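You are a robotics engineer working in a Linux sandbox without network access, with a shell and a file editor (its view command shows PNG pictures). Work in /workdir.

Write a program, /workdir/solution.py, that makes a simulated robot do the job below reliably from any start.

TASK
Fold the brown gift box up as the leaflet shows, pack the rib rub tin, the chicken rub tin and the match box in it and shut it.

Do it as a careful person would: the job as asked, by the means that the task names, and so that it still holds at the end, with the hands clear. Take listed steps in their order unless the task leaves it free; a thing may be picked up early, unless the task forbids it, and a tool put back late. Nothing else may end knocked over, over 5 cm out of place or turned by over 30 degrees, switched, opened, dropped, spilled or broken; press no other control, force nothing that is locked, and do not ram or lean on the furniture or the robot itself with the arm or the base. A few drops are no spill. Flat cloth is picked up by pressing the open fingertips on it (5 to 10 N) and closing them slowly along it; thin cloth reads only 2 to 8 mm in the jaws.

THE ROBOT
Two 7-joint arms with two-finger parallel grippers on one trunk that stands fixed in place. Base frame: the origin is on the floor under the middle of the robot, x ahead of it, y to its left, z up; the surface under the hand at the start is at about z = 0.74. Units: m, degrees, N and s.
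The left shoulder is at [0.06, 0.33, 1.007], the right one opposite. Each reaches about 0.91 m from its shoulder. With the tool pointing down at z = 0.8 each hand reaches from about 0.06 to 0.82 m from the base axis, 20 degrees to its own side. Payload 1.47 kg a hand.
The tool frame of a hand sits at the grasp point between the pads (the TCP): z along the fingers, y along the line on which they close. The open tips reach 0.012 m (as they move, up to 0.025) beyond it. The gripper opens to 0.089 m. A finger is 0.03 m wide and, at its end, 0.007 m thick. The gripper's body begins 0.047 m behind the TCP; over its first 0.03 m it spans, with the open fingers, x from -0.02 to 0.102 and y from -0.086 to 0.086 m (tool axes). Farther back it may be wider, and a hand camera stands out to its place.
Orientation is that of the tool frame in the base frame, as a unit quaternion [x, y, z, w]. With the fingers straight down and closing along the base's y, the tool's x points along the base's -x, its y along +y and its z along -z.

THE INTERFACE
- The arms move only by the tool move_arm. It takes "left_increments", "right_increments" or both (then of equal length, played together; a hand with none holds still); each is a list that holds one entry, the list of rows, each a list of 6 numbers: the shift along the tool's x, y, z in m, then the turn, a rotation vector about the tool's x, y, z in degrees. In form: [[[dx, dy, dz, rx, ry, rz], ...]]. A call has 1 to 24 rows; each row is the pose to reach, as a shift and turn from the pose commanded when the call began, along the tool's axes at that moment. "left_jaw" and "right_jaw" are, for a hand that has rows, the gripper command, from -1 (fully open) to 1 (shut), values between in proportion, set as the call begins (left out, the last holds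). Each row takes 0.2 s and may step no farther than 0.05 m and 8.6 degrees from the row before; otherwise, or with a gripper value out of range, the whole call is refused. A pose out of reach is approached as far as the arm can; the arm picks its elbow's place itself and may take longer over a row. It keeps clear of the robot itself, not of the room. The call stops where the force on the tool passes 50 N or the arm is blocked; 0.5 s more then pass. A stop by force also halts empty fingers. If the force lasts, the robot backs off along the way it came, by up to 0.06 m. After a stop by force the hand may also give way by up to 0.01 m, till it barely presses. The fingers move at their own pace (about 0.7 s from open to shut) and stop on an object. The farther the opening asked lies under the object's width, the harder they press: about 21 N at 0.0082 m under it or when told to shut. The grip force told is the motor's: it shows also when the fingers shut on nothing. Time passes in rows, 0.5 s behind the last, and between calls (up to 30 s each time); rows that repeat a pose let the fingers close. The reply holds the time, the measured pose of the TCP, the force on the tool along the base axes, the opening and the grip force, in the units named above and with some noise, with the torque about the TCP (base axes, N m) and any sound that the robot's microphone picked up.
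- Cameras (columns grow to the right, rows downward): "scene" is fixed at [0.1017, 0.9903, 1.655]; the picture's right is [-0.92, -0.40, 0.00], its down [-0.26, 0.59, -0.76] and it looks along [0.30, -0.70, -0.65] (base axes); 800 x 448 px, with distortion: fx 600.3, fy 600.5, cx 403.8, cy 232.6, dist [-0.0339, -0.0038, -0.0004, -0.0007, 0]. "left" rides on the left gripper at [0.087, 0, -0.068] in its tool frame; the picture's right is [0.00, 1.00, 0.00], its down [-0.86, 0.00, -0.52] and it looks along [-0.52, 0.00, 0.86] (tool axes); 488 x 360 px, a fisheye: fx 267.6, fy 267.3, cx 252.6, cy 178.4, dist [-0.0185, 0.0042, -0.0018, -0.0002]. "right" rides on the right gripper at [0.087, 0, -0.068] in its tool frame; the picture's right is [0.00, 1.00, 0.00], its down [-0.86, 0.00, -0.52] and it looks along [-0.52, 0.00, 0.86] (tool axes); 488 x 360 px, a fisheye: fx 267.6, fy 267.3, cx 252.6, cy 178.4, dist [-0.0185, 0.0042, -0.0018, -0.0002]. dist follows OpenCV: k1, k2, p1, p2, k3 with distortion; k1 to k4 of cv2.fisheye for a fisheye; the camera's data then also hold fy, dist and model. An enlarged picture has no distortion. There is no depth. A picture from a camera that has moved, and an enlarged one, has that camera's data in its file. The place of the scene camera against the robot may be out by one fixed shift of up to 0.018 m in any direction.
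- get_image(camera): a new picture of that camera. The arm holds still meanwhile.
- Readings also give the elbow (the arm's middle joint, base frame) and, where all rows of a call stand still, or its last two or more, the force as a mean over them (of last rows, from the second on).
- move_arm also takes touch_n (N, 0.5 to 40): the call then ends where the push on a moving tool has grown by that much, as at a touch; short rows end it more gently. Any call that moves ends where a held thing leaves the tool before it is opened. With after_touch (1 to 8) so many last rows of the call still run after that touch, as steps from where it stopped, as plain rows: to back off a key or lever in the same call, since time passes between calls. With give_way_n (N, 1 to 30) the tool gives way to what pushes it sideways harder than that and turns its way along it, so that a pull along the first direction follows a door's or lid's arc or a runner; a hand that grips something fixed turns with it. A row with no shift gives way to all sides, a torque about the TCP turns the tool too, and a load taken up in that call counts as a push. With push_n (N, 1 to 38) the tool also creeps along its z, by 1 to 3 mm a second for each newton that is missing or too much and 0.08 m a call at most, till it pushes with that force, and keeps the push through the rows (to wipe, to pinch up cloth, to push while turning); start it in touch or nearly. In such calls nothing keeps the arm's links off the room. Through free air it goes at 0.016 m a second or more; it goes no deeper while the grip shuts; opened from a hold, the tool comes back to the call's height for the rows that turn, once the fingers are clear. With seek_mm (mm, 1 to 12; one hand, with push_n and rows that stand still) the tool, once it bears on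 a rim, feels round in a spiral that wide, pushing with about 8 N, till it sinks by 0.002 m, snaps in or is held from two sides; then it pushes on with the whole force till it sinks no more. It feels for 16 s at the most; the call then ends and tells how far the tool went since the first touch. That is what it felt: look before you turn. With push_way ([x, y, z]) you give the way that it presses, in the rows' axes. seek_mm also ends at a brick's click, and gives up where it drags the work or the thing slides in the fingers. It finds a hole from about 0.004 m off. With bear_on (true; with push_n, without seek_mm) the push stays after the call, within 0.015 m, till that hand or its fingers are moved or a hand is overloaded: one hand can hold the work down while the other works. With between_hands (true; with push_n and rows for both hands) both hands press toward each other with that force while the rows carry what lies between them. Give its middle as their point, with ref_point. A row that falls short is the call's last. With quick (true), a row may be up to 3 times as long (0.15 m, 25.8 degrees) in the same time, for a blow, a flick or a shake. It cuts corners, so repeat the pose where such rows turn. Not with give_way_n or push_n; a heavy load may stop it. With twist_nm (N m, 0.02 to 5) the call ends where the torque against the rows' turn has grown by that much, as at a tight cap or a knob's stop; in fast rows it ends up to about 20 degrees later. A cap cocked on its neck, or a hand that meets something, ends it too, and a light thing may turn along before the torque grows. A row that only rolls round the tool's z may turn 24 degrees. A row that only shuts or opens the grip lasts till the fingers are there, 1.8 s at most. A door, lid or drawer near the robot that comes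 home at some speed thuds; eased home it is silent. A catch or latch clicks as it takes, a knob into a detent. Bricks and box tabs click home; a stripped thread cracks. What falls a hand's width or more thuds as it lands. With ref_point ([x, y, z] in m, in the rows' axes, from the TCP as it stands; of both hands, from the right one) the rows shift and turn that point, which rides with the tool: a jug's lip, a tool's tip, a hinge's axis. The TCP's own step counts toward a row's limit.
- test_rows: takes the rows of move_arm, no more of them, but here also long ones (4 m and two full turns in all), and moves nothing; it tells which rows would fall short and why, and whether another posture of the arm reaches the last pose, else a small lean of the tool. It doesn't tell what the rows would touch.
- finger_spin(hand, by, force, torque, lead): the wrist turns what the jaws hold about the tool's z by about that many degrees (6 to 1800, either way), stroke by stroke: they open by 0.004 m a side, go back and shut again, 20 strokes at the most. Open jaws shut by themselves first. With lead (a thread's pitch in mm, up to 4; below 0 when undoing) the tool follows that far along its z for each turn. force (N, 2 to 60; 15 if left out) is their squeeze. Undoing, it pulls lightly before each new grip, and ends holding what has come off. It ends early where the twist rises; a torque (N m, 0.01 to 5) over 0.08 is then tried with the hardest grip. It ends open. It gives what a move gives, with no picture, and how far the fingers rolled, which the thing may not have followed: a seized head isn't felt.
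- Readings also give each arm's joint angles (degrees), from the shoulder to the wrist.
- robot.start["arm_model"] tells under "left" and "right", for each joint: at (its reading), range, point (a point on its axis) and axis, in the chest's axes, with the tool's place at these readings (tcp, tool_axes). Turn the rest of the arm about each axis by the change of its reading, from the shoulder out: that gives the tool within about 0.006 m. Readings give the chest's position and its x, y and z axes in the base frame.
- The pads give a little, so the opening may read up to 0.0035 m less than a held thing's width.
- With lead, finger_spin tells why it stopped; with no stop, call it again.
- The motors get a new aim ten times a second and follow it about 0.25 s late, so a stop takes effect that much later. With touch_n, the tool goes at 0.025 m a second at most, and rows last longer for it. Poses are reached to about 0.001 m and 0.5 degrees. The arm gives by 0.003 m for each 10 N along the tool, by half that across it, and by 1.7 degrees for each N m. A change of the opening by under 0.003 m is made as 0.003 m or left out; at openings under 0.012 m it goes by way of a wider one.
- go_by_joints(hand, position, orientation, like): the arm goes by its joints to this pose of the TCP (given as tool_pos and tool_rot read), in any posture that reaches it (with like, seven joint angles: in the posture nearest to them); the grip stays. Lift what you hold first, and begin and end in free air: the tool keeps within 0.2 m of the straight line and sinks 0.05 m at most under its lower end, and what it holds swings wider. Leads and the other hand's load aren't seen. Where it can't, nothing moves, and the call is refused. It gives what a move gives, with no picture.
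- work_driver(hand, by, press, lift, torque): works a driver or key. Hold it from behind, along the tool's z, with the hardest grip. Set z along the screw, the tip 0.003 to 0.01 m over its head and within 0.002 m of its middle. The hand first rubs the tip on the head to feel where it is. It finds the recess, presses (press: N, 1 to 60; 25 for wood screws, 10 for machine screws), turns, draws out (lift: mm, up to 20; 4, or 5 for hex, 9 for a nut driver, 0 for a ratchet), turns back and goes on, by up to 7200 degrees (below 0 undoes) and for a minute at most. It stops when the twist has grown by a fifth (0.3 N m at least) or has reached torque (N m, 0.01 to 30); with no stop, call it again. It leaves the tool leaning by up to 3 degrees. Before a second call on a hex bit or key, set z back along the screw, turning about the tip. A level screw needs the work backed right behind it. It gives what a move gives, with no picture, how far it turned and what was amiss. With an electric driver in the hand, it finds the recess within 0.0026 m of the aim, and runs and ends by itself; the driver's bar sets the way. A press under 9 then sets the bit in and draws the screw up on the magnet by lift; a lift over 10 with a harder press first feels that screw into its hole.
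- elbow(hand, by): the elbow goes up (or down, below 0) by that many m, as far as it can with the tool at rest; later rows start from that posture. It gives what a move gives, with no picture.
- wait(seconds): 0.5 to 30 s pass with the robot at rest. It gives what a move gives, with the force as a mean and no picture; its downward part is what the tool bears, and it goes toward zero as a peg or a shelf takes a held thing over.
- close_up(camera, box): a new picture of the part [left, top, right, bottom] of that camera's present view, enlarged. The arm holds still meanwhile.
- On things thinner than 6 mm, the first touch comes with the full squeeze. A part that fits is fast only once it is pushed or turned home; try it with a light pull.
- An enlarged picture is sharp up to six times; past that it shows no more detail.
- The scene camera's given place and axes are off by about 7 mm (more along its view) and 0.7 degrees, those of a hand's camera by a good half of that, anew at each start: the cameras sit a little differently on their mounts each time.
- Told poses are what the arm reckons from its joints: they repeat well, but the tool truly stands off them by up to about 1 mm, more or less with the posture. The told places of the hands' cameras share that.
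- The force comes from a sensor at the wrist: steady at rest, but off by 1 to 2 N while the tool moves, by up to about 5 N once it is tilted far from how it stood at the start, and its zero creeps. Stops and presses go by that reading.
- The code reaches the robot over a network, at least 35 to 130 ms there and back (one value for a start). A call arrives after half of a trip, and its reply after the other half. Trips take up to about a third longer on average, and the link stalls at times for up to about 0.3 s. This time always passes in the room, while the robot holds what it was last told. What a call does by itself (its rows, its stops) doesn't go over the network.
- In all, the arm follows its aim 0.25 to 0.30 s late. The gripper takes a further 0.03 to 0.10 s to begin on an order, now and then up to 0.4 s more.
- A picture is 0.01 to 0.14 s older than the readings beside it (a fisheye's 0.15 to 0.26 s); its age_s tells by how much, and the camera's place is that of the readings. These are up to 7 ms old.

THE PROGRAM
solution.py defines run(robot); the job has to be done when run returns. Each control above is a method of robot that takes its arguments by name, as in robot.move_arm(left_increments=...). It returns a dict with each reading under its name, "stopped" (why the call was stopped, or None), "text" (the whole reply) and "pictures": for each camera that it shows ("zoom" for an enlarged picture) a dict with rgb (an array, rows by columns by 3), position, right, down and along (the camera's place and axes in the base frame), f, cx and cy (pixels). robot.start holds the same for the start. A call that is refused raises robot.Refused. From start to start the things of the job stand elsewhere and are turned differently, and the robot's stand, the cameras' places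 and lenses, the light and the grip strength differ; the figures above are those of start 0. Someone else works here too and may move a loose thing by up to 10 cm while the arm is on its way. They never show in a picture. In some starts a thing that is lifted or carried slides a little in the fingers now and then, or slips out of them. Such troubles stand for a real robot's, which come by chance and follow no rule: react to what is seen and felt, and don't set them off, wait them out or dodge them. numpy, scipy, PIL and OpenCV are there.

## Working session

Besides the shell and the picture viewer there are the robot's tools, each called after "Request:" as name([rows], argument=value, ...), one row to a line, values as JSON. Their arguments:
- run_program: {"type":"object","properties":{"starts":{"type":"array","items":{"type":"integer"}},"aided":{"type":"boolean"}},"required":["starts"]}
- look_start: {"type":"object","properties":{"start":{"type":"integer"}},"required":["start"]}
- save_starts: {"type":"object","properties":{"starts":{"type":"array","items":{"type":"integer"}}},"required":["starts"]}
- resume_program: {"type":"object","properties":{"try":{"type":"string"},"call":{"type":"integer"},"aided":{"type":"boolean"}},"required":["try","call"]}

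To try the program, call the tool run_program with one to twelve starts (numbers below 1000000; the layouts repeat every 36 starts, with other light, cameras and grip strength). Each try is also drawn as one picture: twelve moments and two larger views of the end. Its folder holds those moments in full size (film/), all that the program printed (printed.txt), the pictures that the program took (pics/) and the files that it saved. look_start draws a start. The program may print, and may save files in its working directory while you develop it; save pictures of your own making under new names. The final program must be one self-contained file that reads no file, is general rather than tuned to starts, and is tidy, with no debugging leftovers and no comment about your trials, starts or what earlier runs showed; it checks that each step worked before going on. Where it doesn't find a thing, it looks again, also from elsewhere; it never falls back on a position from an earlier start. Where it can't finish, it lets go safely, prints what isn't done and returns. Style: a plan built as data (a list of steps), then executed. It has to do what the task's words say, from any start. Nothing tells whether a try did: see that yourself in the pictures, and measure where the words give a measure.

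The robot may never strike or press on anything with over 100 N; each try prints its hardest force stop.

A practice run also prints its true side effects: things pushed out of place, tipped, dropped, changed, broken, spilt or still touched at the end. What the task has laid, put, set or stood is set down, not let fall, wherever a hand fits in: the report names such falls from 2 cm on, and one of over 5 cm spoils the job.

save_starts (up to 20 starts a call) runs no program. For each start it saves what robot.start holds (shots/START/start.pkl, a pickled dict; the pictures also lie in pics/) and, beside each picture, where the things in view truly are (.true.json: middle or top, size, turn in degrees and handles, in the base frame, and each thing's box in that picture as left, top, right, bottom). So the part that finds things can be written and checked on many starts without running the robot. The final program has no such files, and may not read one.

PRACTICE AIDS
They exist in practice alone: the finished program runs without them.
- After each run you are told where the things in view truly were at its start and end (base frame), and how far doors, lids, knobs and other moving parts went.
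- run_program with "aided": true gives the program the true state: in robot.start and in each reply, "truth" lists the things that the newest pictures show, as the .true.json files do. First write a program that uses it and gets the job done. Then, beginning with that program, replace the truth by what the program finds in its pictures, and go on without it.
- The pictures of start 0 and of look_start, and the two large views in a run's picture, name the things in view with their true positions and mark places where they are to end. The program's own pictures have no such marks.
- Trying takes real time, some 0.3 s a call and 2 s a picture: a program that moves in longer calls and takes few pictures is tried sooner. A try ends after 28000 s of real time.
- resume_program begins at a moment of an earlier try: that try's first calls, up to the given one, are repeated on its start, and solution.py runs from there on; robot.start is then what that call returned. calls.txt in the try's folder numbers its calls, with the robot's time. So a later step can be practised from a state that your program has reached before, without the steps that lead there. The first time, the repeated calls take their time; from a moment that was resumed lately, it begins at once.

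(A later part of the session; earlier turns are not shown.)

Request:
run_program(starts=[46,51,54,69,59,68], aided=true)

```text
start 46: the program ran to its end; ended at 588 s after 346 calls; force stops 1, the hardest at 50 N; side effects: none; picture: runs/045_start46/film.png
truly, at the start (base frame, m): brown gift box middle [0.587, -0.16, 0.741], turned -21.0 degrees; rib rub tin middle [0.502, -0.477, 0.748], turned 155.0 degrees; brown gift box inside top [0.589, -0.156, 0.743], turned -21.0 degrees; chicken rub tin middle [0.769, -0.372, 0.748], turned 4.0 degrees; match box middle [0.463, 0.185, 0.748], turned -96.0 degrees; brown gift box left back ear middle [0.497, -0.017, 0.741], turned to 0.0 degrees (shut 90.0, open 0.0); brown gift box left lid wing middle [0.543, 0.076, 0.741], turned to 0.0 degrees (shut 90.0, open 0.0); brown gift box left wall top middle [0.414, -0.095, 0.741], turned to 0.0 degrees (shut 90.0, open 0.0); brown gift box front wall middle [0.551, -0.256, 0.741], turned to 0.0 degrees (shut 90.0, open 0.0); brown gift box left inner wall middle [0.378, -0.081, 0.741], turned to 0.0 degrees (shut 90.0, open 0.0); brown gift box left outer wall middle [0.452, -0.109, 0.741], turned to -0.0 degrees (shut 90.0, open 0.0); brown gift box left front ear middle [0.425, -0.208, 0.741], turned to -0.0 degrees (shut 90.0, open 0.0); brown gift box back wall middle [0.624, -0.063, 0.741], turned to -0.0 degrees (shut 90.0, open 0.0); brown gift box lid middle [0.659, 0.032, 0.741], turned to 0.0 degrees (shut 90.0, open 0.0); brown gift box right front ear middle [0.678, -0.303, 0.741], turned to -0.0 degrees (shut 90.0, open 0.0); brown gift box tuck flap middle [0.694, 0.123, 0.741], turned to -0.0 degrees (shut 90.0, open 0.0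)
truly, at the end (base frame, m): brown gift box right wall top middle [0.504, -0.106, 0.815], turned to 82.1 degrees (shut 90.0, open 0.0); brown gift box left wall top middle [0.5, 0.104, 0.815], turned to 86.7 degrees (shut 90.0, open 0.0); brown gift box left lid wing middle [0.5, 0.096, 0.786], turned to 89.2 degrees (shut 90.0, open 0.0); brown gift box right lid wing middle [0.504, -0.098, 0.786], turned to 89.2 degrees (shut 90.0, open 0.0); brown gift box left outer wall middle [0.5, 0.107, 0.778], turned to 89.6 degrees (shut 90.0, open 0.0); brown gift box right outer wall middle [0.504, -0.11, 0.778], turned to 89.7 degrees (shut 90.0, open 0.0); brown gift box right inner wall middle [0.504, -0.102, 0.779], turned to 97.3 degrees (shut 90.0, open 0.0); brown gift box lid middle [0.502, -0.001, 0.813], turned to 90.1 degrees (shut 90.0, open 0.0); brown gift box front wall middle [0.435, -0.002, 0.778], turned to 89.2 degrees (shut 90.0, open 0.0); brown gift box back wall middle [0.568, 0.0, 0.778], turned to 91.0 degrees (shut 90.0, open 0.0)
truly, parts that move: brown gift box left back ear turns from 90 (shut) to 0 (open) degrees: 0 at the start, -5.2 to 167.6 on the way, 89.6 at the end; brown gift box left lid wing turns from 90 (shut) to 0 (open) degrees: 0 at the start, -1.1 to 167.7 on the way, 89.2 at the end; brown gift box left wall top turns from 90 (shut) to 0 (open) degrees: 0 at the start, 0 to 99.8 on the way, 86.7 at the end; brown gift box front wall turns from 90 (shut) to 0 (open) degrees: 0 at the start, 0 to 89.5 on the way, 89.2 at the end; brown gift box left inner wall turns from 90 (shut) to 0 (open) degrees: 0 at the start, 0 to 109.3 on the way, 92.7 at the end; brown gift box left outer wall turns from 90 (shut) to 0 (open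) degrees: -0 at the start, -0 to 90.3 on the way, 89.6 at the end; brown gift box left front ear turns from 90 (shut) to 0 (open) degrees: -0 at the start, -1 to 172 on the way, 89.6 at the end; brown gift box back wall turns from 90 (shut) to 0 (open) degrees: -0 at the start, -0 to 91.1 on the way, 91 at the end
Could not bring the blank to the table's edge: the arm was stopped in row 4 (right hand): the force on the tool passed its limit at 50 N (the readings are from after the stop); the commanded pose is now the measured one.
end 588.1

start 51: the program ran to its end; ended at 556 s after 331 calls; force stops 0; side effects: none; picture: runs/045_start51/film.png
truly, at the start (base frame, m): brown gift box middle [0.505, 0.045, 0.741], turned -58.0 degrees; rib rub tin middle [0.494, -0.285, 0.748], turned 120.0 degrees; brown gift box inside top [0.509, 0.047, 0.743], turned -58.0 degrees; chicken rub tin middle [0.824, -0.176, 0.748], turned 63.0 degrees; match box middle [0.474, 0.388, 0.748], turned -152.0 degrees; brown gift box right front ear middle [0.49, -0.123, 0.741], turned to -0.0 degrees (shut 90.0, open 0.0); brown gift box front wall middle [0.418, -0.009, 0.741], turned to 0.0 degrees (shut 90.0, open 0.0); brown gift box right outer wall middle [0.582, -0.078, 0.741], turned to -0.0 degrees (shut 90.0, open 0.0); brown gift box right wall top middle [0.603, -0.112, 0.741], turned to 0.0 degrees (shut 90.0, open 0.0); brown gift box right inner wall middle [0.624, -0.145, 0.741], turned to 0.0 degrees (shut 90.0, open 0.0); brown gift box left wall top middle [0.408, 0.202, 0.741], turned to 0.0 degrees (shut 90.0, open 0.0); brown gift box left inner wall middle [0.387, 0.236, 0.741], turned to 0.0 degrees (shut 90.0, open 0.0);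 brown gift box left outer wall middle [0.429, 0.168, 0.741], turned to 0.0 degrees (shut 90.0, open 0.0); brown gift box left back ear middle [0.52, 0.214, 0.741], turned to 0.0 degrees (shut 90.0, open 0.0); brown gift box left front ear middle [0.348, 0.106, 0.741], turned to -0.0 degrees (shut 90.0, open 0.0); brown gift box right back ear middle [0.663, -0.016, 0.741], turned to 0.0 degrees (shut 90.0, open 0.0)
truly, at the end (base frame, m): brown gift box left wall top middle [0.499, 0.107, 0.815], turned to 87.5 degrees (shut 90.0, open 0.0); brown gift box right wall top middle [0.501, -0.103, 0.815], turned to 87.3 degrees (shut 90.0, open 0.0); brown gift box left lid wing middle [0.5, 0.099, 0.786], turned to 89.2 degrees (shut 90.0, open 0.0); brown gift box left outer wall middle [0.499, 0.11, 0.778], turned to 89.6 degrees (shut 90.0, open 0.0); brown gift box right lid wing middle [0.501, -0.096, 0.785], turned to 89.2 degrees (shut 90.0, open 0.0); brown gift box right outer wall middle [0.501, -0.107, 0.778], turned to 89.6 degrees (shut 90.0, open 0.0); brown gift box right inner wall middle [0.501, -0.1, 0.779], turned to 92.1 degrees (shut 90.0, open 0.0); brown gift box lid middle [0.501, 0.002, 0.813], turned to 90.2 degrees (shut 90.0, open 0.0); brown gift box front wall middle [0.433, 0.001, 0.778], turned to 89.3 degrees (shut 90.0, open 0.0); brown gift box back wall middle [0.566, 0.002, 0.778], turned to 91.0 degrees (shut 90.0, open 0.0)
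truly, parts that move: brown gift box right front ear turns from 90 (shut) to 0 (open) degrees: -0 at the start, -1 to 169.9 on the way, 89.6 at the end; brown gift box front wall turns from 90 (shut) to 0 (open) degrees: 0 at the start, 0 to 89.7 on the way, 89.3 at the end; brown gift box right outer wall turns from 90 (shut) to 0 (open) degrees: -0 at the start, -0.2 to 90.3 on the way, 89.6 at the end; brown gift box right wall top turns from 90 (shut) to 0 (open) degrees: 0 at the start, 0 to 99.5 on the way, 87.3 at the end; brown gift box right inner wall turns from 90 (shut) to 0 (open) degrees: 0 at the start, 0 to 109.6 on the way, 92.1 at the end; brown gift box left wall top turns from 90 (shut) to 0 (open) degrees: 0 at the start, 0 to 99.6 on the way, 87.5 at the end; brown gift box left inner wall turns from 90 (shut) to 0 (open) degrees: 0 at the start, 0 to 108.2 on the way, 91.9 at the end; brown gift box left outer wall turns from 90 (shut) to 0 (open) degrees: 0 at the start, -0.1 to 90.3 on the way, 89.6 at the end
end 555.5

start 54: the program ran to its end; ended at 699 s after 392 calls; force stops 0; side effects: none; picture: runs/045_start54/film.png
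truly, at the start (base frame, m): brown gift box middle [0.654, -0.082, 0.741], turned 56.0 degrees; rib rub tin middle [0.54, -0.448, 0.748], turned -176.0 degrees; brown gift box inside top [0.65, -0.079, 0.743], turned 56.0 degrees; chicken rub tin middle [0.798, -0.337, 0.748], turned -154.0 degrees; match box middle [0.562, 0.278, 0.748], turned 104.0 degrees; brown gift box left inner wall middle [0.53, -0.268, 0.741], turned to 0.0 degrees (shut 90.0, open 0.0); brown gift box left wall top middle [0.551, -0.236, 0.741], turned to 0.0 degrees (shut 90.0, open 0.0); brown gift box tuck flap middle [0.402, 0.086, 0.741], turned to -0.0 degrees (shut 90.0, open 0.0); brown gift box left outer wall middle [0.573, -0.202, 0.741], turned to 0.0 degrees (shut 90.0, open 0.0); brown gift box lid middle [0.484, 0.032, 0.741], turned to 0.0 degrees (shut 90.0, open 0.0); brown gift box left front ear middle [0.664, -0.25, 0.741], turned to -0.0 degrees (shut 90.0, open 0.0); brown gift box left back ear middle [0.494, -0.138, 0.741], turned to 0.0 degrees (shut 90.0, open 0.0); brown gift box left lid wing middle [0.414, -0.072, 0.741], turned to 0.0 degrees (shut 90.0, open 0.0); brown gift box right lid wing middle [0.552, 0.136, 0.741], turned to 0.0 degrees (shut 90.0, open 0.0); brown gift box back wall middle [0.568, -0.025, 0.741], turned to -0.0 degrees (shut 90.0, open 0.0); brown gift box right back ear middle [0.644, 0.087, 0.741], turned to 0.0 degrees (shut 90.0, open 0.0)
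truly, at the end (base frame, m): brown gift box left wall top middle [0.484, 0.11, 0.815], turned to 86.3 degrees (shut 90.0, open 0.0); brown gift box right wall top middle [0.471, -0.1, 0.815], turned to 87.3 degrees (shut 90.0, open 0.0); brown gift box left lid wing middle [0.483, 0.102, 0.786], turned to 89.2 degrees (shut 90.0, open 0.0); brown gift box left outer wall middle [0.484, 0.113, 0.778], turned to 89.6 degrees (shut 90.0, open 0.0); brown gift box left inner wall middle [0.483, 0.106, 0.779], turned to 93.1 degrees (shut 90.0, open 0.0); brown gift box right lid wing middle [0.471, -0.092, 0.786], turned to 89.2 degrees (shut 90.0, open 0.0); brown gift box right outer wall middle [0.471, -0.103, 0.778], turned to 89.6 degrees (shut 90.0, open 0.0); brown gift box lid middle [0.478, 0.005, 0.813], turned to 90.0 degrees (shut 90.0, open 0.0); brown gift box front wall middle [0.41, 0.009, 0.778], turned to 89.3 degrees (shut 90.0, open 0.0); brown gift box back wall middle [0.543, 0.001, 0.778], turned to 91.0 degrees (shut 90.0, open 0.0)
truly, parts that move: brown gift box left inner wall turns from 90 (shut) to 0 (open) degrees: 0 at the start, 0 to 108.9 on the way, 93.1 at the end; brown gift box left wall top turns from 90 (shut) to 0 (open) degrees: 0 at the start, 0 to 99.6 on the way, 86.3 at the end; brown gift box tuck flap turns from 90 (shut) to 0 (open) degrees: -0 at the start, -0.8 to 109.5 on the way, 89.7 at the end; brown gift box left outer wall turns from 90 (shut) to 0 (open) degrees: 0 at the start, 0 to 90.3 on the way, 89.6 at the end; brown gift box lid turns from 90 (shut) to 0 (open) degrees: 0 at the start, -5.6 to 90 on the way, 90 at the end; brown gift box left front ear turns from 90 (shut) to 0 (open) degrees: -0 at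 the start, -1 to 172 on the way, 89.6 at the end; brown gift box left back ear turns from 90 (shut) to 0 (open) degrees: 0 at the start, -4.6 to 162.4 on the way, 89.6 at the end; brown gift box left lid wing turns from 90 (shut) to 0 (open) degrees: 0 at the start, -0.2 to 165.2 on the way, 89.2 at the end
Could not tuck the flap in: the flap did not go in.
end 699.1

start 69: the program ran to its end; ended at 675 s after 423 calls; force stops 0; side effects: none; picture: runs/045_start69/film.png
truly, at the start (base frame, m): brown gift box middle [0.479, 0.104, 0.741], turned -100.0 degrees; rib rub tin middle [0.508, -0.349, 0.748], turned 159.0 degrees; brown gift box inside top [0.483, 0.103, 0.743], turned -100.0 degrees; chicken rub tin middle [0.773, -0.156, 0.748], turned 118.0 degrees; match box middle [0.74, 0.345, 0.748], turned 96.0 degrees; brown gift box front wall middle [0.378, 0.122, 0.741], turned to 0.0 degrees (shut 90.0, open 0.0); brown gift box left front ear middle [0.403, 0.255, 0.741], turned to -0.0 degrees (shut 90.0, open 0.0); brown gift box right inner wall middle [0.439, -0.117, 0.741], turned to 0.0 degrees (shut 90.0, open 0.0); brown gift box left outer wall middle [0.505, 0.246, 0.741], turned to 0.0 degrees (shut 90.0, open 0.0); brown gift box right wall top middle [0.446, -0.078, 0.741], turned to 0.0 degrees (shut 90.0, open 0.0); brown gift box right front ear middle [0.355, -0.011, 0.741], turned to -0.0 degrees (shut 90.0, open 0.0); brown gift box right outer wall middle [0.453, -0.039, 0.741], turned to -0.0 degrees (shut 90.0, open 0.0); brown gift box left wall top middle [0.512, 0.285, 0.741], turned to 0.0 degrees (shut 90.0, open 0.0); brown gift box back wall middle [0.581, 0.085, 0.741], turned to -0.0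 degrees (shut 90.0, open 0.0); brown gift box left back ear middle [0.603, 0.218, 0.741], turned to 0.0 degrees (shut 90.0, open 0.0); brown gift box left inner wall middle [0.519, 0.324, 0.741], turned to 0.0 degrees (shut 90.0, open 0.0)
truly, at the end (base frame, m): brown gift box middle [0.499, 0.0, 0.741], turned -90.0 degrees; rib rub tin middle [0.508, -0.439, 0.748], turned 159.0 degrees; brown gift box inside top [0.503, 0.0, 0.743], turned -90.0 degrees; chicken rub tin middle [0.677, -0.337, 0.748], turned 118.0 degrees; match box middle [0.757, 0.343, 0.748], turned 95.0 degrees; brown gift box left lid wing middle [0.566, 0.125, 0.88], turned to 0.9 degrees (shut 90.0, open 0.0); brown gift box right lid wing middle [0.568, -0.124, 0.88], turned to 1.1 degrees (shut 90.0, open 0.0); brown gift box tuck flap middle [0.569, 0.0, 0.977], turned to -0.0 degrees (shut 90.0, open 0.0); brown gift box right wall top middle [0.499, -0.105, 0.815], turned to 86.8 degrees (shut 90.0, open 0.0); brown gift box left wall top middle [0.498, 0.105, 0.815], turned to 87.7 degrees (shut 90.0, open 0.0); brown gift box lid middle [0.567, 0.0, 0.879], turned to 0.2 degrees (shut 90.0, open 0.0); brown gift box right outer wall middle [0.499, -0.108, 0.778], turned to 89.6 degrees (shut 90.0, open 0.0); brown gift box left outer wall middle [0.498, 0.109, 0.778], turned to 89.6 degrees (shut 90.0, open 0.0); brown gift box right inner wall middle [0.499, -0.101, 0.779], turned to 92.6 degrees (shut 90.0, open 0.0); brown gift box left inner wall middle [0.498, 0.101, 0.779], turned to 91.7 degrees (shut 90.0, open 0.0); brown gift box left back ear middle [0.535, 0.105, 0.777], turned to 89.6 degrees (shut 90.0, open 0.0)
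truly, parts that move: brown gift box front wall turns from 90 (shut) to 0 (open) degrees: 0 at the start, 0 to 90.1 on the way, 89.7 at the end; brown gift box left front ear turns from 90 (shut) to 0 (open) degrees: -0 at the start, -1 to 172 on the way, 89.6 at the end; brown gift box right inner wall turns from 90 (shut) to 0 (open) degrees: 0 at the start, 0 to 109 on the way, 92.6 at the end; brown gift box left outer wall turns from 90 (shut) to 0 (open) degrees: 0 at the start, -0.1 to 90.3 on the way, 89.6 at the end; brown gift box right wall top turns from 90 (shut) to 0 (open) degrees: 0 at the start, 0 to 99 on the way, 86.8 at the end; brown gift box right front ear turns from 90 (shut) to 0 (open) degrees: -0 at the start, -1 to 170.6 on the way, 89.6 at the end; brown gift box right outer wall turns from 90 (shut) to 0 (open) degrees: -0 at the start, -0.1 to 90.3 on the way, 89.6 at the end; brown gift box left wall top turns from 90 (shut) to 0 (open) degrees: 0 at the start, 0 to 99.6 on the way, 87.7 at the end
Could not pack the match box: the match box cannot be reached.
Could not pack the match box: the match box cannot be reached.
Could not pack the match box: the match box cannot be reached.
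Could not pack the match box: the match box cannot be reached.
GAVE UP at 10

start 59: the program ran to its end; ended at 306 s after 188 calls; force stops 4, the hardest at 50 N; side effects: none; picture: runs/045_start59/film.png
truly, at the start (base frame, m): brown gift box middle [0.551, 0.004, 0.741], turned 137.0 degrees; rib rub tin middle [0.335, -0.396, 0.748], turned 179.0 degrees; brown gift box inside top [0.548, 0.001, 0.743], turned 137.0 degrees; chicken rub tin middle [0.619, -0.294, 0.748], turned -10.0 degrees; match box middle [0.414, 0.338, 0.748], turned -72.0 degrees; brown gift box left lid wing middle [0.501, -0.231, 0.741], turned to 0.0 degrees (shut 90.0, open 0.0); brown gift box right wall top middle [0.416, 0.131, 0.741], turned to 0.0 degrees (shut 90.0, open 0.0); brown gift box right outer wall middle [0.445, 0.103, 0.741], turned to 0.0 degrees (shut 90.0, open 0.0); brown gift box right inner wall middle [0.388, 0.157, 0.741], turned to 0.0 degrees (shut 90.0, open 0.0); brown gift box right front ear middle [0.522, 0.171, 0.741], turned to -0.0 degrees (shut 90.0, open 0.0); brown gift box left back ear middle [0.58, -0.163, 0.741], turned to 0.0 degrees (shut 90.0, open 0.0); brown gift box tuck flap middle [0.344, -0.216, 0.741], turned to -0.0 degrees (shut 90.0, open 0.0); brown gift box lid middle [0.411, -0.145, 0.741], turned to 0.0 degrees (shut 90.0, open 0.0); brown gift box right back ear middle [0.383, 0.022, 0.741], turned to 0.0 degrees (shut 90.0, open 0.0); brown gift box front wall middle [0.621, 0.079, 0.741], turned to 0.0 degrees (shut 90.0, open 0.0); brown gift box back wall middle [0.48, -0.071, 0.741], turned to -0.0 degrees (shut 90.0, open 0.0)
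truly, at the end (base frame, m): brown gift box middle [0.32, 0.196, 0.741], turned -90.0 degrees; rib rub tin middle [0.335, -0.396, 0.748], turned 179.0 degrees; brown gift box inside top [0.324, 0.196, 0.743], turned -90.0 degrees; chicken rub tin middle [0.58, -0.437, 0.748], turned -10.0 degrees; match box middle [0.58, 0.515, 0.748], turned -72.0 degrees; brown gift box lid middle [0.525, 0.195, 0.742], turned to -0.0 degrees (shut 90.0, open 0.0); brown gift box left lid wing middle [0.526, 0.319, 0.742], turned to 0.1 degrees (shut 90.0, open 0.0); brown gift box back wall middle [0.423, 0.195, 0.742], turned to 0.0 degrees (shut 90.0, open 0.0); brown gift box left back ear middle [0.423, 0.33, 0.742], turned to 0.1 degrees (shut 90.0, open 0.0); brown gift box tuck flap middle [0.622, 0.194, 0.741], turned to 0.0 degrees (shut 90.0, open 0.0); brown gift box left outer wall middle [0.321, 0.341, 0.742], turned to 0.1 degrees (shut 90.0, open 0.0); brown gift box right lid wing middle [0.525, 0.07, 0.742], turned to 0.1 degrees (shut 90.0, open 0.0); brown gift box left wall top middle [0.321, 0.381, 0.742], turned to -0.0 degrees (shut 90.0, open 0.0); brown gift box right back ear middle [0.421, 0.06, 0.742], turned to 0.0 degrees (shut 90.0, open 0.0); brown gift box left inner wall middle [0.322, 0.42, 0.742], turned to 0.0 degrees (shut 90.0, open 0.0); brown gift box right outer wall middle [0.319, 0.051, 0.742], turned to 0.0 degrees (shut 90.0, open 0.0)
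truly, parts that move: brown gift box left lid wing turns from 90 (shut) to 0 (open) degrees: 0 at the start, 0 to 0.1 on the way, 0.1 at the end; brown gift box right wall top turns from 90 (shut) to 0 (open) degrees: 0 at the start, 0 to 0.1 on the way, 0.1 at the end; brown gift box right outer wall turns from 90 (shut) to 0 (open) degrees: 0 at the start, 0 to 0.1 on the way, 0 at the end; brown gift box right inner wall turns from 90 (shut) to 0 (open) degrees: 0 at the start, 0 to 0 on the way, 0 at the end; brown gift box right front ear turns from 90 (shut) to 0 (open) degrees: -0 at the start, -0 to 0.1 on the way, 0.1 at the end; brown gift box left back ear turns from 90 (shut) to 0 (open) degrees: 0 at the start, 0 to 0.1 on the way, 0.1 at the end; brown gift box tuck flap turns from 90 (shut) to 0 (open) degrees: -0 at the start, -0 to -0 on the way, 0 at the end; brown gift box lid turns from 90 (shut) to 0 (open) degrees: 0 at the start, 0 to 0 on the way, -0 at the end
Could not bring the blank to the table's edge: the arm was stopped in row 9 (left hand): the force on the tool passed its limit at 50 N (the readings are from after the stop); the commanded pose is now the measured one.
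Could not bring the blank to the table's edge: the arm was stopped in row 7 (left hand): the force on the tool passed its limit at 50 N (the readings are from after the stop); the commanded pose is now the measured one.
Could not bring the blank to the table's edge: the arm was stopped in row 5 (left hand): the force on the tool passed its limit at 50 N (the readings are from after the stop); the commanded pose is now the measured one.
Could not bring the blank to the table's edge: the arm was stopped in row 5 (left hand): the force on the tool passed its limit at 50 N (the readings are from after the stop); the commanded pose is now the measured one.
GAVE UP at 1

start 68: the program ran to its end; ended at 649 s after 380 calls; force stops 0; side effects: none; picture: runs/045_start68/film.png
truly, at the start (base frame, m): brown gift box middle [0.544, -0.023, 0.741], turned -16.0 degrees; rib rub tin middle [0.315, -0.391, 0.748], turned 85.0 degrees; brown gift box inside top [0.545, -0.019, 0.743], turned -16.0 degrees; chicken rub tin middle [0.618, -0.315, 0.748], turned -6.0 degrees; match box middle [0.436, 0.378, 0.748], turned 12.0 degrees; brown gift box right front ear middle [0.645, -0.159, 0.741], turned to -0.0 degrees (shut 90.0, open 0.0); brown gift box front wall middle [0.515, -0.122, 0.741], turned to 0.0 degrees (shut 90.0, open 0.0); brown gift box left wall top middle [0.367, 0.029, 0.741], turned to 0.0 degrees (shut 90.0, open 0.0); brown gift box left outer wall middle [0.405, 0.018, 0.741], turned to 0.0 degrees (shut 90.0, open 0.0); brown gift box left inner wall middle [0.329, 0.04, 0.741], turned to 0.0 degrees (shut 90.0, open 0.0); brown gift box left back ear middle [0.443, 0.113, 0.741], turned to 0.0 degrees (shut 90.0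, open 0.0); brown gift box right outer wall middle [0.683, -0.064, 0.741], turned to 0.0 degrees (shut 90.0, open 0.0); brown gift box right wall top middle [0.721, -0.075, 0.741], turned to 0.0 degrees (shut 90.0, open 0.0); brown gift box left front ear middle [0.386, -0.082, 0.741], turned to -0.0 degrees (shut 90.0, open 0.0); brown gift box left lid wing middle [0.482, 0.209, 0.741], turned to 0.0 degrees (shut 90.0, open 0.0); brown gift box right inner wall middle [0.759, -0.086, 0.741], turned to 0.0 degrees (shut 90.0, open 0.0)
truly, at the end (base frame, m): brown gift box left wall top middle [0.502, 0.107, 0.815], turned to 86.5 degrees (shut 90.0, open 0.0); brown gift box right wall top middle [0.502, -0.103, 0.815], turned to 85.2 degrees (shut 90.0, open 0.0); brown gift box left lid wing middle [0.502, 0.099, 0.786], turned to 89.2 degrees (shut 90.0, open 0.0); brown gift box left outer wall middle [0.502, 0.111, 0.778], turned to 89.6 degrees (shut 90.0, open 0.0); brown gift box right lid wing middle [0.502, -0.095, 0.786], turned to 89.2 degrees (shut 90.0, open 0.0); brown gift box right outer wall middle [0.502, -0.107, 0.778], turned to 89.6 degrees (shut 90.0, open 0.0); brown gift box left inner wall middle [0.502, 0.103, 0.779], turned to 92.9 degrees (shut 90.0, open 0.0); brown gift box right inner wall middle [0.502, -0.099, 0.779], turned to 94.2 degrees (shut 90.0, open 0.0); brown gift box lid middle [0.502, 0.002, 0.813], turned to 90.2 degrees (shut 90.0, open 0.0); brown gift box tuck flap middle [0.438, 0.002, 0.779], turned to 89.5 degrees (shut 90.0, open 0.0); brown gift box front wall middle [0.435, 0.002, 0.778], turned to 89.3 degrees (shut 90.0, open 0.0); brown gift box back wall middle [0.568, 0.002, 0.778], turned to 91.0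 degrees (shut 90.0, open 0.0)
truly, parts that move: brown gift box right front ear turns from 90 (shut) to 0 (open) degrees: -0 at the start, -1 to 169.5 on the way, 89.6 at the end; brown gift box front wall turns from 90 (shut) to 0 (open) degrees: 0 at the start, 0 to 89.5 on the way, 89.3 at the end; brown gift box left wall top turns from 90 (shut) to 0 (open) degrees: 0 at the start, 0 to 99.8 on the way, 86.5 at the end; brown gift box left outer wall turns from 90 (shut) to 0 (open) degrees: 0 at the start, 0 to 90.3 on the way, 89.6 at the end; brown gift box left inner wall turns from 90 (shut) to 0 (open) degrees: 0 at the start, 0 to 108.4 on the way, 92.9 at the end; brown gift box left back ear turns from 90 (shut) to 0 (open) degrees: 0 at the start, -4.5 to 165.9 on the way, 89.6 at the end; brown gift box right outer wall turns from 90 (shut) to 0 (open) degrees: 0 at the start, 0 to 90.3 on the way, 89.6 at the end; brown gift box right wall top turns from 90 (shut) to 0 (open) degrees: 0 at the start, 0 to 93.5 on the way, 85.2 at the end
Could not pack the chicken rub tin: the right hand lost its hold.
end 648.7
```

```bash
cd /workdir; python3 dev/rep.py 045_start59 1 2 -v | grep -v "stroke:100[0-1]\|draw_back\|stand_by\|set_down\|take" | cut -c1-190 | tail -52; grep -n "def stroke" solution.py
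```

```text
  #79 look 530/0 at [455, 40] 151 err [0, 0] -0.2  | 
  #80 122s stroke:999 r e=[1, 0, 0] 0.4 F=[0, 0, 0] o=0.0  | [455, 40, 742] 151.0 
  #83 131s stroke:1003 r e=[2, -1, 3] 0.4 F=[-1, -4, 8] o=0.0  | [459, 93, 742] 167.0 
  #84 133s stroke:1003 r e=[2, -1, 3] 0.4 F=[0, -4, 8] o=0.0  | [456, 115, 742] 172.0 
  #85 134s stroke:1004 r e=[0, 0, -2] 0.2 F=[0, 0, 0] o=0.0  | [455, 115, 742] 172.0 
  #86 138s stroke:1005 r e=[0, 1, 0] 0.2 F=[0, 0, 0] o=0.0  | [455, 115, 742] 172.0 
  #89 look 543/0 at [456, 116] 172 err [1, 1] -0.3  | 
  #90 143s stroke:999 l e=[1, 2, 1] 0.3 F=[0, 0, -1] o=0.0  | [455, 115, 742] 172.0 
  #93 153s stroke:1003 l e=[1, -2, 1] 0.5 F=[0, -3, 6] o=0.0  | [428, 163, 741] -168.0 
  #94 155s stroke:1003 l e=[0, -2, 1] 0.5 F=[1, -3, 5] o=0.0  | [425, 185, 742] -161.0 
  #95 157s stroke:1004 l e=[0, 0, -2] 0.3 F=[0, 0, -1] o=0.0  | [423, 187, 741] -160.0 
  #96 160s stroke:1005 l e=[0, -2, 0] 0.4 F=[0, 0, 0] o=0.0  | [423, 187, 741] -160.0 
  #99 look 447/0 at [424, 188] -160 err [1, 1] -0.3  | 
  #100 166s reach_for:1202 l e=[0, 0, 0] 0.2 F=[0, 0, 0] o=0.0  | [423, 187, 741] -160.0 
  #102 mb [39, 0] at [516, 513] err [0, 1] -0
  #106 174s set_aside:1274 l e=[0, 0, 1] 0.1 F=[0, 0, -1] o=45.3  | [423, 187, 741] -160.0 
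  #110 179s set_aside:1277 l e=[0, 0, 0] 0.1 F=[0, 0, -1] o=51.5  | [423, 187, 741] -160.0 
  #114 look 445/0 at [424, 188] -160 err [1, 1] -0.3  | 
  #115 188s stroke:999 l e=[0, 1, -1] 0.4 F=[0, 0, -1] o=0.0  | [423, 187, 741] -160.0 
  #118 196s stroke:1003 l e=[1, 0, 1] 0.3 F=[2, -2, 4] o=0.0  | [377, 214, 741] -139.0 
  #119 199s stroke:1003 l e=[0, 1, 1] 0.4 F=[2, -2, 5] o=0.0  | [358, 220, 742] -131.0 
  #120 200s stroke:1004 l e=[0, 0, -1] 0.2 F=[0, 0, -1] o=0.0  | [356, 220, 741] -130.0 
  #121 202s stroke:1005 l e=[0, 0, 0] 0.4 F=[0, 0, -1] o=0.0  | [356, 220, 741] -130.0 
  #124 look 355/0 at [358, 222] -131 err [2, 2] -6.3  | 
  #125 206s stroke:999 l e=[1, 0, 0] 0.2 F=[0, 0, -1] o=0.0  | [356, 220, 741] -130.0 
  #128 214s stroke:1003 l e=[0, 0, 2] 0.2 F=[-4, 1, 7] o=0.0  | [396, 220, 742] -131.0 
  #129 216s stroke:1004 l e=[0, -1, 1] 0.2 F=[0, 0, 0] o=0.0  | [396, 220, 741] -131.0 
  #130 218s stroke:1005 l e=[0, 0, -1] 0.4 F=[0, 0, -1] o=0.0  | [396, 220, 741] -131.0 
  #133 look 399/0 at [397, 221] -132 err [1, 1] -0.3  | 
  #134 222s stroke:999 l e=[0, 0, 1] 0.3 F=[0, 0, -1] o=0.0  | [396, 220, 741] -131.0 
  #137 228s stroke:1003 l e=[0, 0, 2] 0.2 F=[-1, -3, 8] o=0.0  | [401, 246, 741] -132.0 
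  #138 229s stroke:1004 l e=[-1, 0, -1] 0.3 F=[0, 0, 0] o=0.0  | [400, 247, 742] -132.0 
  #139 231s stroke:1005 l e=[-1, 0, 0] 0.5 F=[0, 0, -1] o=0.0  | [400, 247, 742] -132.0 
  #142 look 386/0 at [402, 248] -132 err [2, 1] -0.3  | 
  #143 235s stroke:999 l e=[0, 0, 0] 0.5 F=[0, 0, 0] o=0.0  | [400, 247, 742] -132.0 
  #146 244s stroke:1003 l e=[3, 0, 0] 0.9 F=[3, -2, 5] o=0.0  | [348, 249, 741] -111.0 
  #147 249s stroke:1003 l e=[4, 1, 1] 1.0 F=[5, -1, 7] o=0.0  | [302, 234, 741] -92.0 
  #148 250s stroke:1004 l e=[1, 1, -3] 0.6 F=[0, 0, 0] o=0.0  | [300, 233, 742] -91.0 
  #149 253s stroke:1005 l e=[2, -1, -1] 0.4 F=[0, 0, 0] o=0.0  | [300, 233, 742] -91.0 
  #152 look 309/0 at [302, 235] -92 err [2, 2] -0.3  | 
  #153 257s stroke:999 l e=[0, 0, 0] 0.4 F=[0, 0, 0] o=0.0  | [300, 233, 742] -91.0 
  #156 263s stroke:1003 l e=[-39, 107, 3] 0.3 F=[-1, 0, 0] o=0.0 q=[-9, -8, 31, 166, 12, 22, 101] row 9 (left hand): the force on the tool passed its limit a | [309, 217, 741] -91.0 
  #161 look 338/0 at [311, 219] -91 err [2, 2] -0.0  | 
  #162 270s stroke:999 l e=[0, 0, 1] 0.2 F=[0, 0, 0] o=0.0  | [309, 217, 741] -91.0 
  #165 276s stroke:1003 l e=[-43, 125, 2] 0.3 F=[0, 0, 0] o=0.0 q=[11, -7, 9, 166, 3, 22, 107] row 7 (left hand): the force on the tool passed its limit a | [312, 210, 741] -91.0 
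  #170 look 346/0 at [314, 212] -91 err [2, 2] -0.2  | 
  #171 284s stroke:999 l e=[0, -1, 0] 0.2 F=[0, 0, -1] o=0.0  | [312, 210, 741] -91.0 
  #174 289s stroke:1003 l e=[-45, 142, 2] 0.2 F=[-2, -1, 5] o=0.0 q=[9, -8, 9, 166, 3, 21, 105] row 5 (left hand): the force on the tool passed its limit a | [316, 203, 741] -91.0 
  #179 look 351/0 at [318, 205] -91 err [2, 2] -0.2  | 
  #180 296s stroke:999 l e=[0, 0, 0] 0.4 F=[0, 0, -1] o=0.0  | [316, 203, 741] -91.0 
  #183 301s stroke:1003 l e=[-41, 138, 2] 0.0 F=[-1, -1, 1] o=0.0 q=[10, -6, 10, 164, 3, 22, 107] row 5 (left hand): the force on the tool passed its limit a | [320, 196, 741] -90.0 
  #188 look 354/0 at [322, 198] -91 err [2, 2] -0.4  | 
996:    def stroke(self, spots, force):
```

```bash
cd /workdir; python3 dev/rep.py 045_start46 1 2 -v | grep -B6 -A3 "passed its" | cut -c1-190; python3 dev/rep.py 045_start69 10 11 -v | head -30 | cut -c1-190; python3 dev/rep.py 045_start54 10 18 | cut -c1-190;  python3 dev/rep.py 045_start68 12 13 -v| cut -c1-190
```

```text
  #70 112s stroke:1004 r e=[0, 0, -2] 0.3 F=[0, 0, 0] o=0.0  | [384, -70, 741] -90.0 
  #71 114s stroke:1005 r e=[0, 1, 1] 0.6 F=[0, 0, 0] o=0.0  | [384, -70, 741] -90.0 
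  #74 look 376/0 at [386, -69] -90 err [2, 1] -0.0  | 
  #75 118s stroke:999 r e=[1, 0, 0] 0.2 F=[0, 0, 0] o=0.0  | [384, -70, 741] -90.0 
  #76 119s stroke:1000 r e=[0, 0, 0] 0.3 F=[0, 0, 0] o=0.0  | [384, -70, 741] -90.0 
  #77 122s stroke:1001 r e=[1, 0, -4] 0.2 F=[-3, -1, 7] o=0.0  | [384, -70, 741] -90.0 
  #78 123s stroke:1003 r e=[-90, -121, 3] 0.3 F=[0, 0, 1] o=0.0 q=[82, 15, -44, 142, 22, 28, 109] row 4 (right hand): the force on the tool passed its limit  | [388, -66, 741] -90.0 
  #79 125s draw_back:857 r e=[0, -1, 0] 0.3 F=[0, 0, 0] o=0.0  | [388, -66, 742] -90.0 
  #80 126s stand_by:790 r e=[0, 0, 0] 0.2 F=[0, 0, 0] o=0.0  | [388, -66, 742] -90.0 
  #83 look 368/0 at [390, -65] -90 err [2, 1] 0.1  | 
/workdir/runs/045_start69
## 10 pack the match box t=310 n=180
  #181 311s draw_back:855 l e=[0, 0, 0] 0.0 F=[0, 0, 0] o=88.4 r e=[0, 1, 0] 0.1 F=[0, 0, 0] o=37.6  | [499, 0, 741] -90.0 lfe=90 rfe=90 rwt=87 lwt=88 liw=92 low=90 riw=93 row=90 lbe=90 rbe=
  #182 313s draw_back:857 l e=[-1, 0, 2] 0.1 F=[0, 0, 0] o=88.4 r e=[0, 0, 1] 0.2 F=[0, 0, 0] o=37.6  | [499, 0, 741] -90.0 
  #183 316s stand_by:790 l e=[1, 0, 0] 0.1 F=[0, 0, 0] o=88.4  | [499, 0, 741] -90.0 bw=89
  #184 318s stand_by:790 r e=[0, 0, 0] 0.3 F=[0, 0, 0] o=37.6  | [499, 0, 741] -90.0 
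  #187 look 459/0 at [499, 0] -90 err [0, 0] 0.1  | 
  #188 325s pull_nearer:1183 l e=[0, -1, 0] 0.2 F=[1, 0, 0] o=88.4  | [499, 0, 741] -90.0 
  #190 mb [43, 0] at [740, 345] err [0, 0] 0
  #191 328s pull_nearer:1186 l e=[0, -1, -1] 0.2 F=[0, 0, 0] o=0.0  | [499, 0, 741] -90.0 
  #192 331s pull_nearer:1187 l e=[1, 0, -4] 0.2 F=[-2, 0, 6] o=0.0  | [499, 0, 741] -90.0 
  #193 333s pull_nearer:1188 l e=[0, -1, -2] 0.1 F=[1, 0, 0] o=0.0  | [499, 0, 741] -90.0 
  #194 335s pull_nearer:1189 l e=[-1, 0, -2] 0.2 F=[0, -1, 0] o=0.0  | [499, 0, 741] -90.0 
  #196 mb [44, 0] at [741, 346] err [1, 1] 0
  #197 337s pull_nearer:1183 l e=[0, 0, 0] 0.3 F=[1, 0, 0] o=0.0  | [499, 0, 741] -90.0 
  #199 mb [43, 0] at [741, 345] err [1, 0] 0
  #200 340s pull_nearer:1186 l e=[1, -1, 0] 0.2 F=[0, -1, 0] o=0.0  | [499, 0, 741] -90.0 
  #201 343s pull_nearer:1187 l e=[1, 0, -5] 0.3 F=[0, 0, 5] o=0.0  | [499, 0, 741] -90.0 
  #202 345s pull_nearer:1188 l e=[0, 0, -2] 0.2 F=[0, 0, 0] o=0.0  | [499, 0, 741] -90.0 
  #203 347s pull_nearer:1189 l e=[0, 0, -2] 0.2 F=[1, 0, 0] o=0.0  | [499, 0, 741] -90.0 
  #205 mb [42, 0] at [742, 345] err [1, 0] 0
  #206 349s pull_nearer:1183 l e=[0, 0, -1] 0.4 F=[0, 0, 0] o=0.0  | [499, 0, 741] -90.0 
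  #208 mb [43, 0] at [742, 345] err [1, 0] 0
  #209 352s pull_nearer:1186 l e=[0, -1, 0] 0.3 F=[1, 0, 0] o=0.0  | [499, 0, 741] -90.0 
  #210 355s pull_nearer:1187 l e=[1, 0, -4] 0.4 F=[0, 0, 5] o=0.0  | [499, 0, 741] -90.0 
  #211 357s pull_nearer:1188 l e=[0, -1, -2] 0.2 F=[0, 0, 0] o=0.0  | [499, 0, 741] -90.0 
  #212 359s pull_nearer:1189 l e=[0, 0, -2] 0.1 F=[0, 0, -1] o=0.0  | [499, 0, 741] -90.0 
  #214 mb [44, 0] at [742, 345] err [0, 0] 0
  #215 361s pull_nearer:1183 l e=[0, -1, 0] 0.2 F=[0, 0, 0] o=0.0  | [499, 0, 741] -90.0 
  #217 mb [43, 0] at [743, 345] err [1, 0] 0
/workdir/runs/045_start54
## 10 pack the match box t=425 n=235
  #242 look 462/0 at [497, -3] -90 err [-1, -1] -0.0  | lbe=90 lwt=86 liw=93 low=90 lfe=90 bw=89 rbe=90 riw=92 rwt=87 row=90 fw=89 rfe=90
  #245 mb [39, 0] at [544, 496] err [0, 0] -0
  #252 look 264/1 at [498, -3] -90 err [0, -1] -0.3  | 
  #252 in hand 31/0 moved [-1, 1, 0] err [0, 1, 0] tilt 0
  #264 look 426/0 at [498, -4] -90 err [0, -1] -0.1  | 
  #264 mb packed [-64, 4] true [-67, 5, 10, -1]
## 11 pack the rib rub tin t=475 n=264
  #267 rrt [41, 0] at [539, -450] err [-1, -2] -0
  #275 look 264/0 at [497, -2] -90 err [-1, 1] -0.3  | 
  #275 in hand 30/0 moved [1, 0, 0] err [-1, -1, 0] tilt 0
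  #287 look 453/0 at [498, -3] -90 err [0, 0] -0.1  | 
  #287 rrt packed [59, 4] true [62, 4, 10, 0]
## 12 pack the chicken rub tin t=516 n=287
  #290 crt [38, 0] at [796, -338] err [-2, -1] 0
  #296 crt [37, 0] at [679, -336] err [-2, -1] 0
  #299 crt [42, 0] at [681, -337] err [0, -2] 0
  #306 look 240/0 at [490, 5] -93 err [-2, 1] 0.2 li+3 | 
  #306 in hand 32/0 moved [-1, 0, 0] err [-1, 0, 1] tilt 0
  #308 557s set_down:1226 r e=[0, 0, 12] 0.2 F=[0, 0, -1] o=54.0 q=[8, 33, 34, 112, -30, 41, -117] row 17 (right hand): the force on the tool changed by as mu | 
  #315 look 447/0 at [491, 3] -93 err [-1, -1] 0.0  | 
  #315 crt packed [1, 4] true [-5, 4, 10, 0]
## 13 crease the tuck flap t=567 n=315
## 14 fold the lid's right wing t=579 n=320
  #323 look 285/0 at [502, 2] -93 err [0, -2] 2.6 fl-3 | tf=55 l=4
  #333 look 317/0 at [503, 2] -93 err [0, -2] -0.4 fl-4 | rlw=85
## 15 fold the lid's left wing t=597 n=333
  #342 look 354/0 at [501, 3] -93 err [0, -1] 0.2 li-3 fl-3 | 
  #352 look 427/0 at [500, 4] -93 err [1, 0] 0.2 ba+3 li-3 fl-3 | llw=86
## 16 tuck the flap in t=628 n=352
  #358 look 558/0 at [498, 3] -93 err [-1, -1] -0.4 fl-6 | 
  #364 651s tuck:1376 l e=[3, -1, 7] 1.5 F=[0, 1, 11] o=86.8 q=[37, 17, 0, 118, -1, 44, 125]  | l=70 tf=106 llw=89 rlw=89
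  #365 652s tuck:1377 l e=[0, 0, -17] 0.1 F=[-1, 0, 1] o=84.8 q=[36, 11, 1, 112, 0, 57, 124] r e=[-5, 141, -60] 0.3 F=[2, 1, 1] o=0.0 q=[19, 58, -10, 67, 61, 87, -20] row 3 (left hand): the 
  #371 look 425/0 x9 at [488, 3] -94 err [-1, -1] -0.0 fl-4 | 
  #371 look 423/0 x9 at [489, 3] -94 err [0, -1] -0.1 fl-4 | 
  #377 676s tuck:1376 l e=[4, 0, 7] 1.7 F=[1, 2, 10] o=86.8 q=[33, 16, 5, 120, -3, 43, 126]  | l=70 tf=106
  #378 678s tuck:1377 l e=[0, 0, -15] 0.1 F=[-1, 1, 1] o=84.0 q=[33, 9, 5, 114, -1, 57, 125] r e=[-4, 140, -60] 0.2 F=[2, 1, 1] o=0.0 q=[20, 55, -11, 72, 62, 86, -21] row 3 (left hand): the 
  #384 look 588/0 x9 at [477, 5] -94 err [0, 0] -0.2 fl-6 | 
## 17 press the lid shut t=686 n=384
  #392 look 519/0 x9 at [477, 4] -94 err [0, -1] -0.2 fl+16 | tf=90 l=90
## 18 end t=699 n=392
/workdir/runs/045_start68
## 12 pack the chicken rub tin t=496 n=284
  #284 look 472/0 at [498, 2] -90 err [0, 1] -0.3  | fw=89 lbe=90 lfe=90 bw=89 rfe=90 low=90 lwt=86 liw=93 rwt=85 row=90 riw=94 rbe=90
  #285 500s reach_for:1202 r e=[0, 0, 1] 0.1 F=[1, 0, 0] o=0.0  | [498, 1, 741] -90.0 
  #287 crt [42, 0] at [632, -412] err [0, 1] -0
  #288 503s take:1216 r e=[0, 0, 0] 0.2 F=[0, 0, 0] o=80.0  | [498, 1, 741] -90.0 
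  #289 504s take:1217 r e=[0, 0, 0] 0.1 F=[0, 0, 0] o=80.0  | [498, 1, 741] -90.0 
  #290 506s take:1218 r e=[0, 0, 0] 0.1 F=[0, 0, 0] o=54.0  | [498, 1, 741] -90.0 
  #291 508s put_in:1291 r e=[117, -150, 0] 139.1 F=[0, 0, 0] o=8.4 q=[-10, 30, 7, 105, -7, 47, -32] row 7 (right hand): the held thing left the tool; the comma | [498, 1, 741] -90.0 
  #292 509s draw_back:855 r e=[0, 0, 0] 0.0 F=[0, 0, 0] o=36.0  | [498, 1, 741] -90.0 
  #293 510s draw_back:857 r e=[0, 0, -1] 0.0 F=[0, 0, 0] o=36.0  | [498, 1, 741] -90.0 
  #294 514s stand_by:790 r e=[0, 1, 1] 0.3 F=[1, 0, 0] o=36.0  | [498, 1, 741] -90.0 
  #297 look 420/0 at [499, 2] -90 err [1, 1] -0.2  | 
  #298 518s reach_for:1202 r e=[0, 0, 1] 0.2 F=[1, 0, 0] o=36.0  | [498, 1, 741] -90.0 
  #300 crt [43, 0] at [622, -396] err [1, 1] -0
  #301 521s take:1216 r e=[1, 0, 1] 0.2 F=[1, 0, 0] o=80.0  | [498, 1, 741] -90.0 
  #302 522s take:1217 r e=[0, 0, 0] 0.2 F=[0, 0, -1] o=80.0  | [498, 1, 741] -90.0 
  #303 524s take:1218 r e=[0, 0, 0] 0.2 F=[0, 0, 0] o=54.0  | [498, 1, 741] -90.0 
  #304 529s put_in:1291 r e=[-1, 0, 1] 0.4 F=[0, 0, -1] o=54.0  | [498, 1, 741] -90.0 
  #307 look 278/0 at [499, 2] -90 err [1, 1] -0.1  | 
  #307 in hand 14/6 moved [1, 0, 0] err [0, 1, 0] tilt 0
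  #308 532s put_in:1299 r e=[0, 0, 0] 0.3 F=[1, 0, -2] o=54.0  | [498, 1, 741] -90.0 
  #309 537s set_down:1226 r e=[0, 0, 8] 0.3 F=[0, 0, 0] o=54.0 row 17 (right hand): the force on the tool changed by as mu | [499, 1, 741] -90.0 
  #310 538s set_down:1229 r e=[0, 0, 0] 0.1 F=[0, 0, 0] o=60.0  | [499, 1, 741] -90.0 
  #311 539s set_down:1230 r e=[-1, -1, -1] 0.3 F=[1, 0, 0] o=60.0  | [499, 1, 741] -90.0 
  #312 541s pack:1323 r e=[0, -1, 0] 0.5 F=[1, 0, 0] o=60.0  | [499, 1, 741] -90.0 
  #313 547s stand_by:790 r e=[0, 0, 0] 0.3 F=[1, 0, -1] o=60.0  | [499, 1, 741] -90.0 
  #316 look 485/0 at [499, 2] -90 err [0, 1] -0.3  | 
  #316 crt packed [-4, 7] true [-5, 5, 10, 0]
## 13 crease the tuck flap t=548 n=316
```

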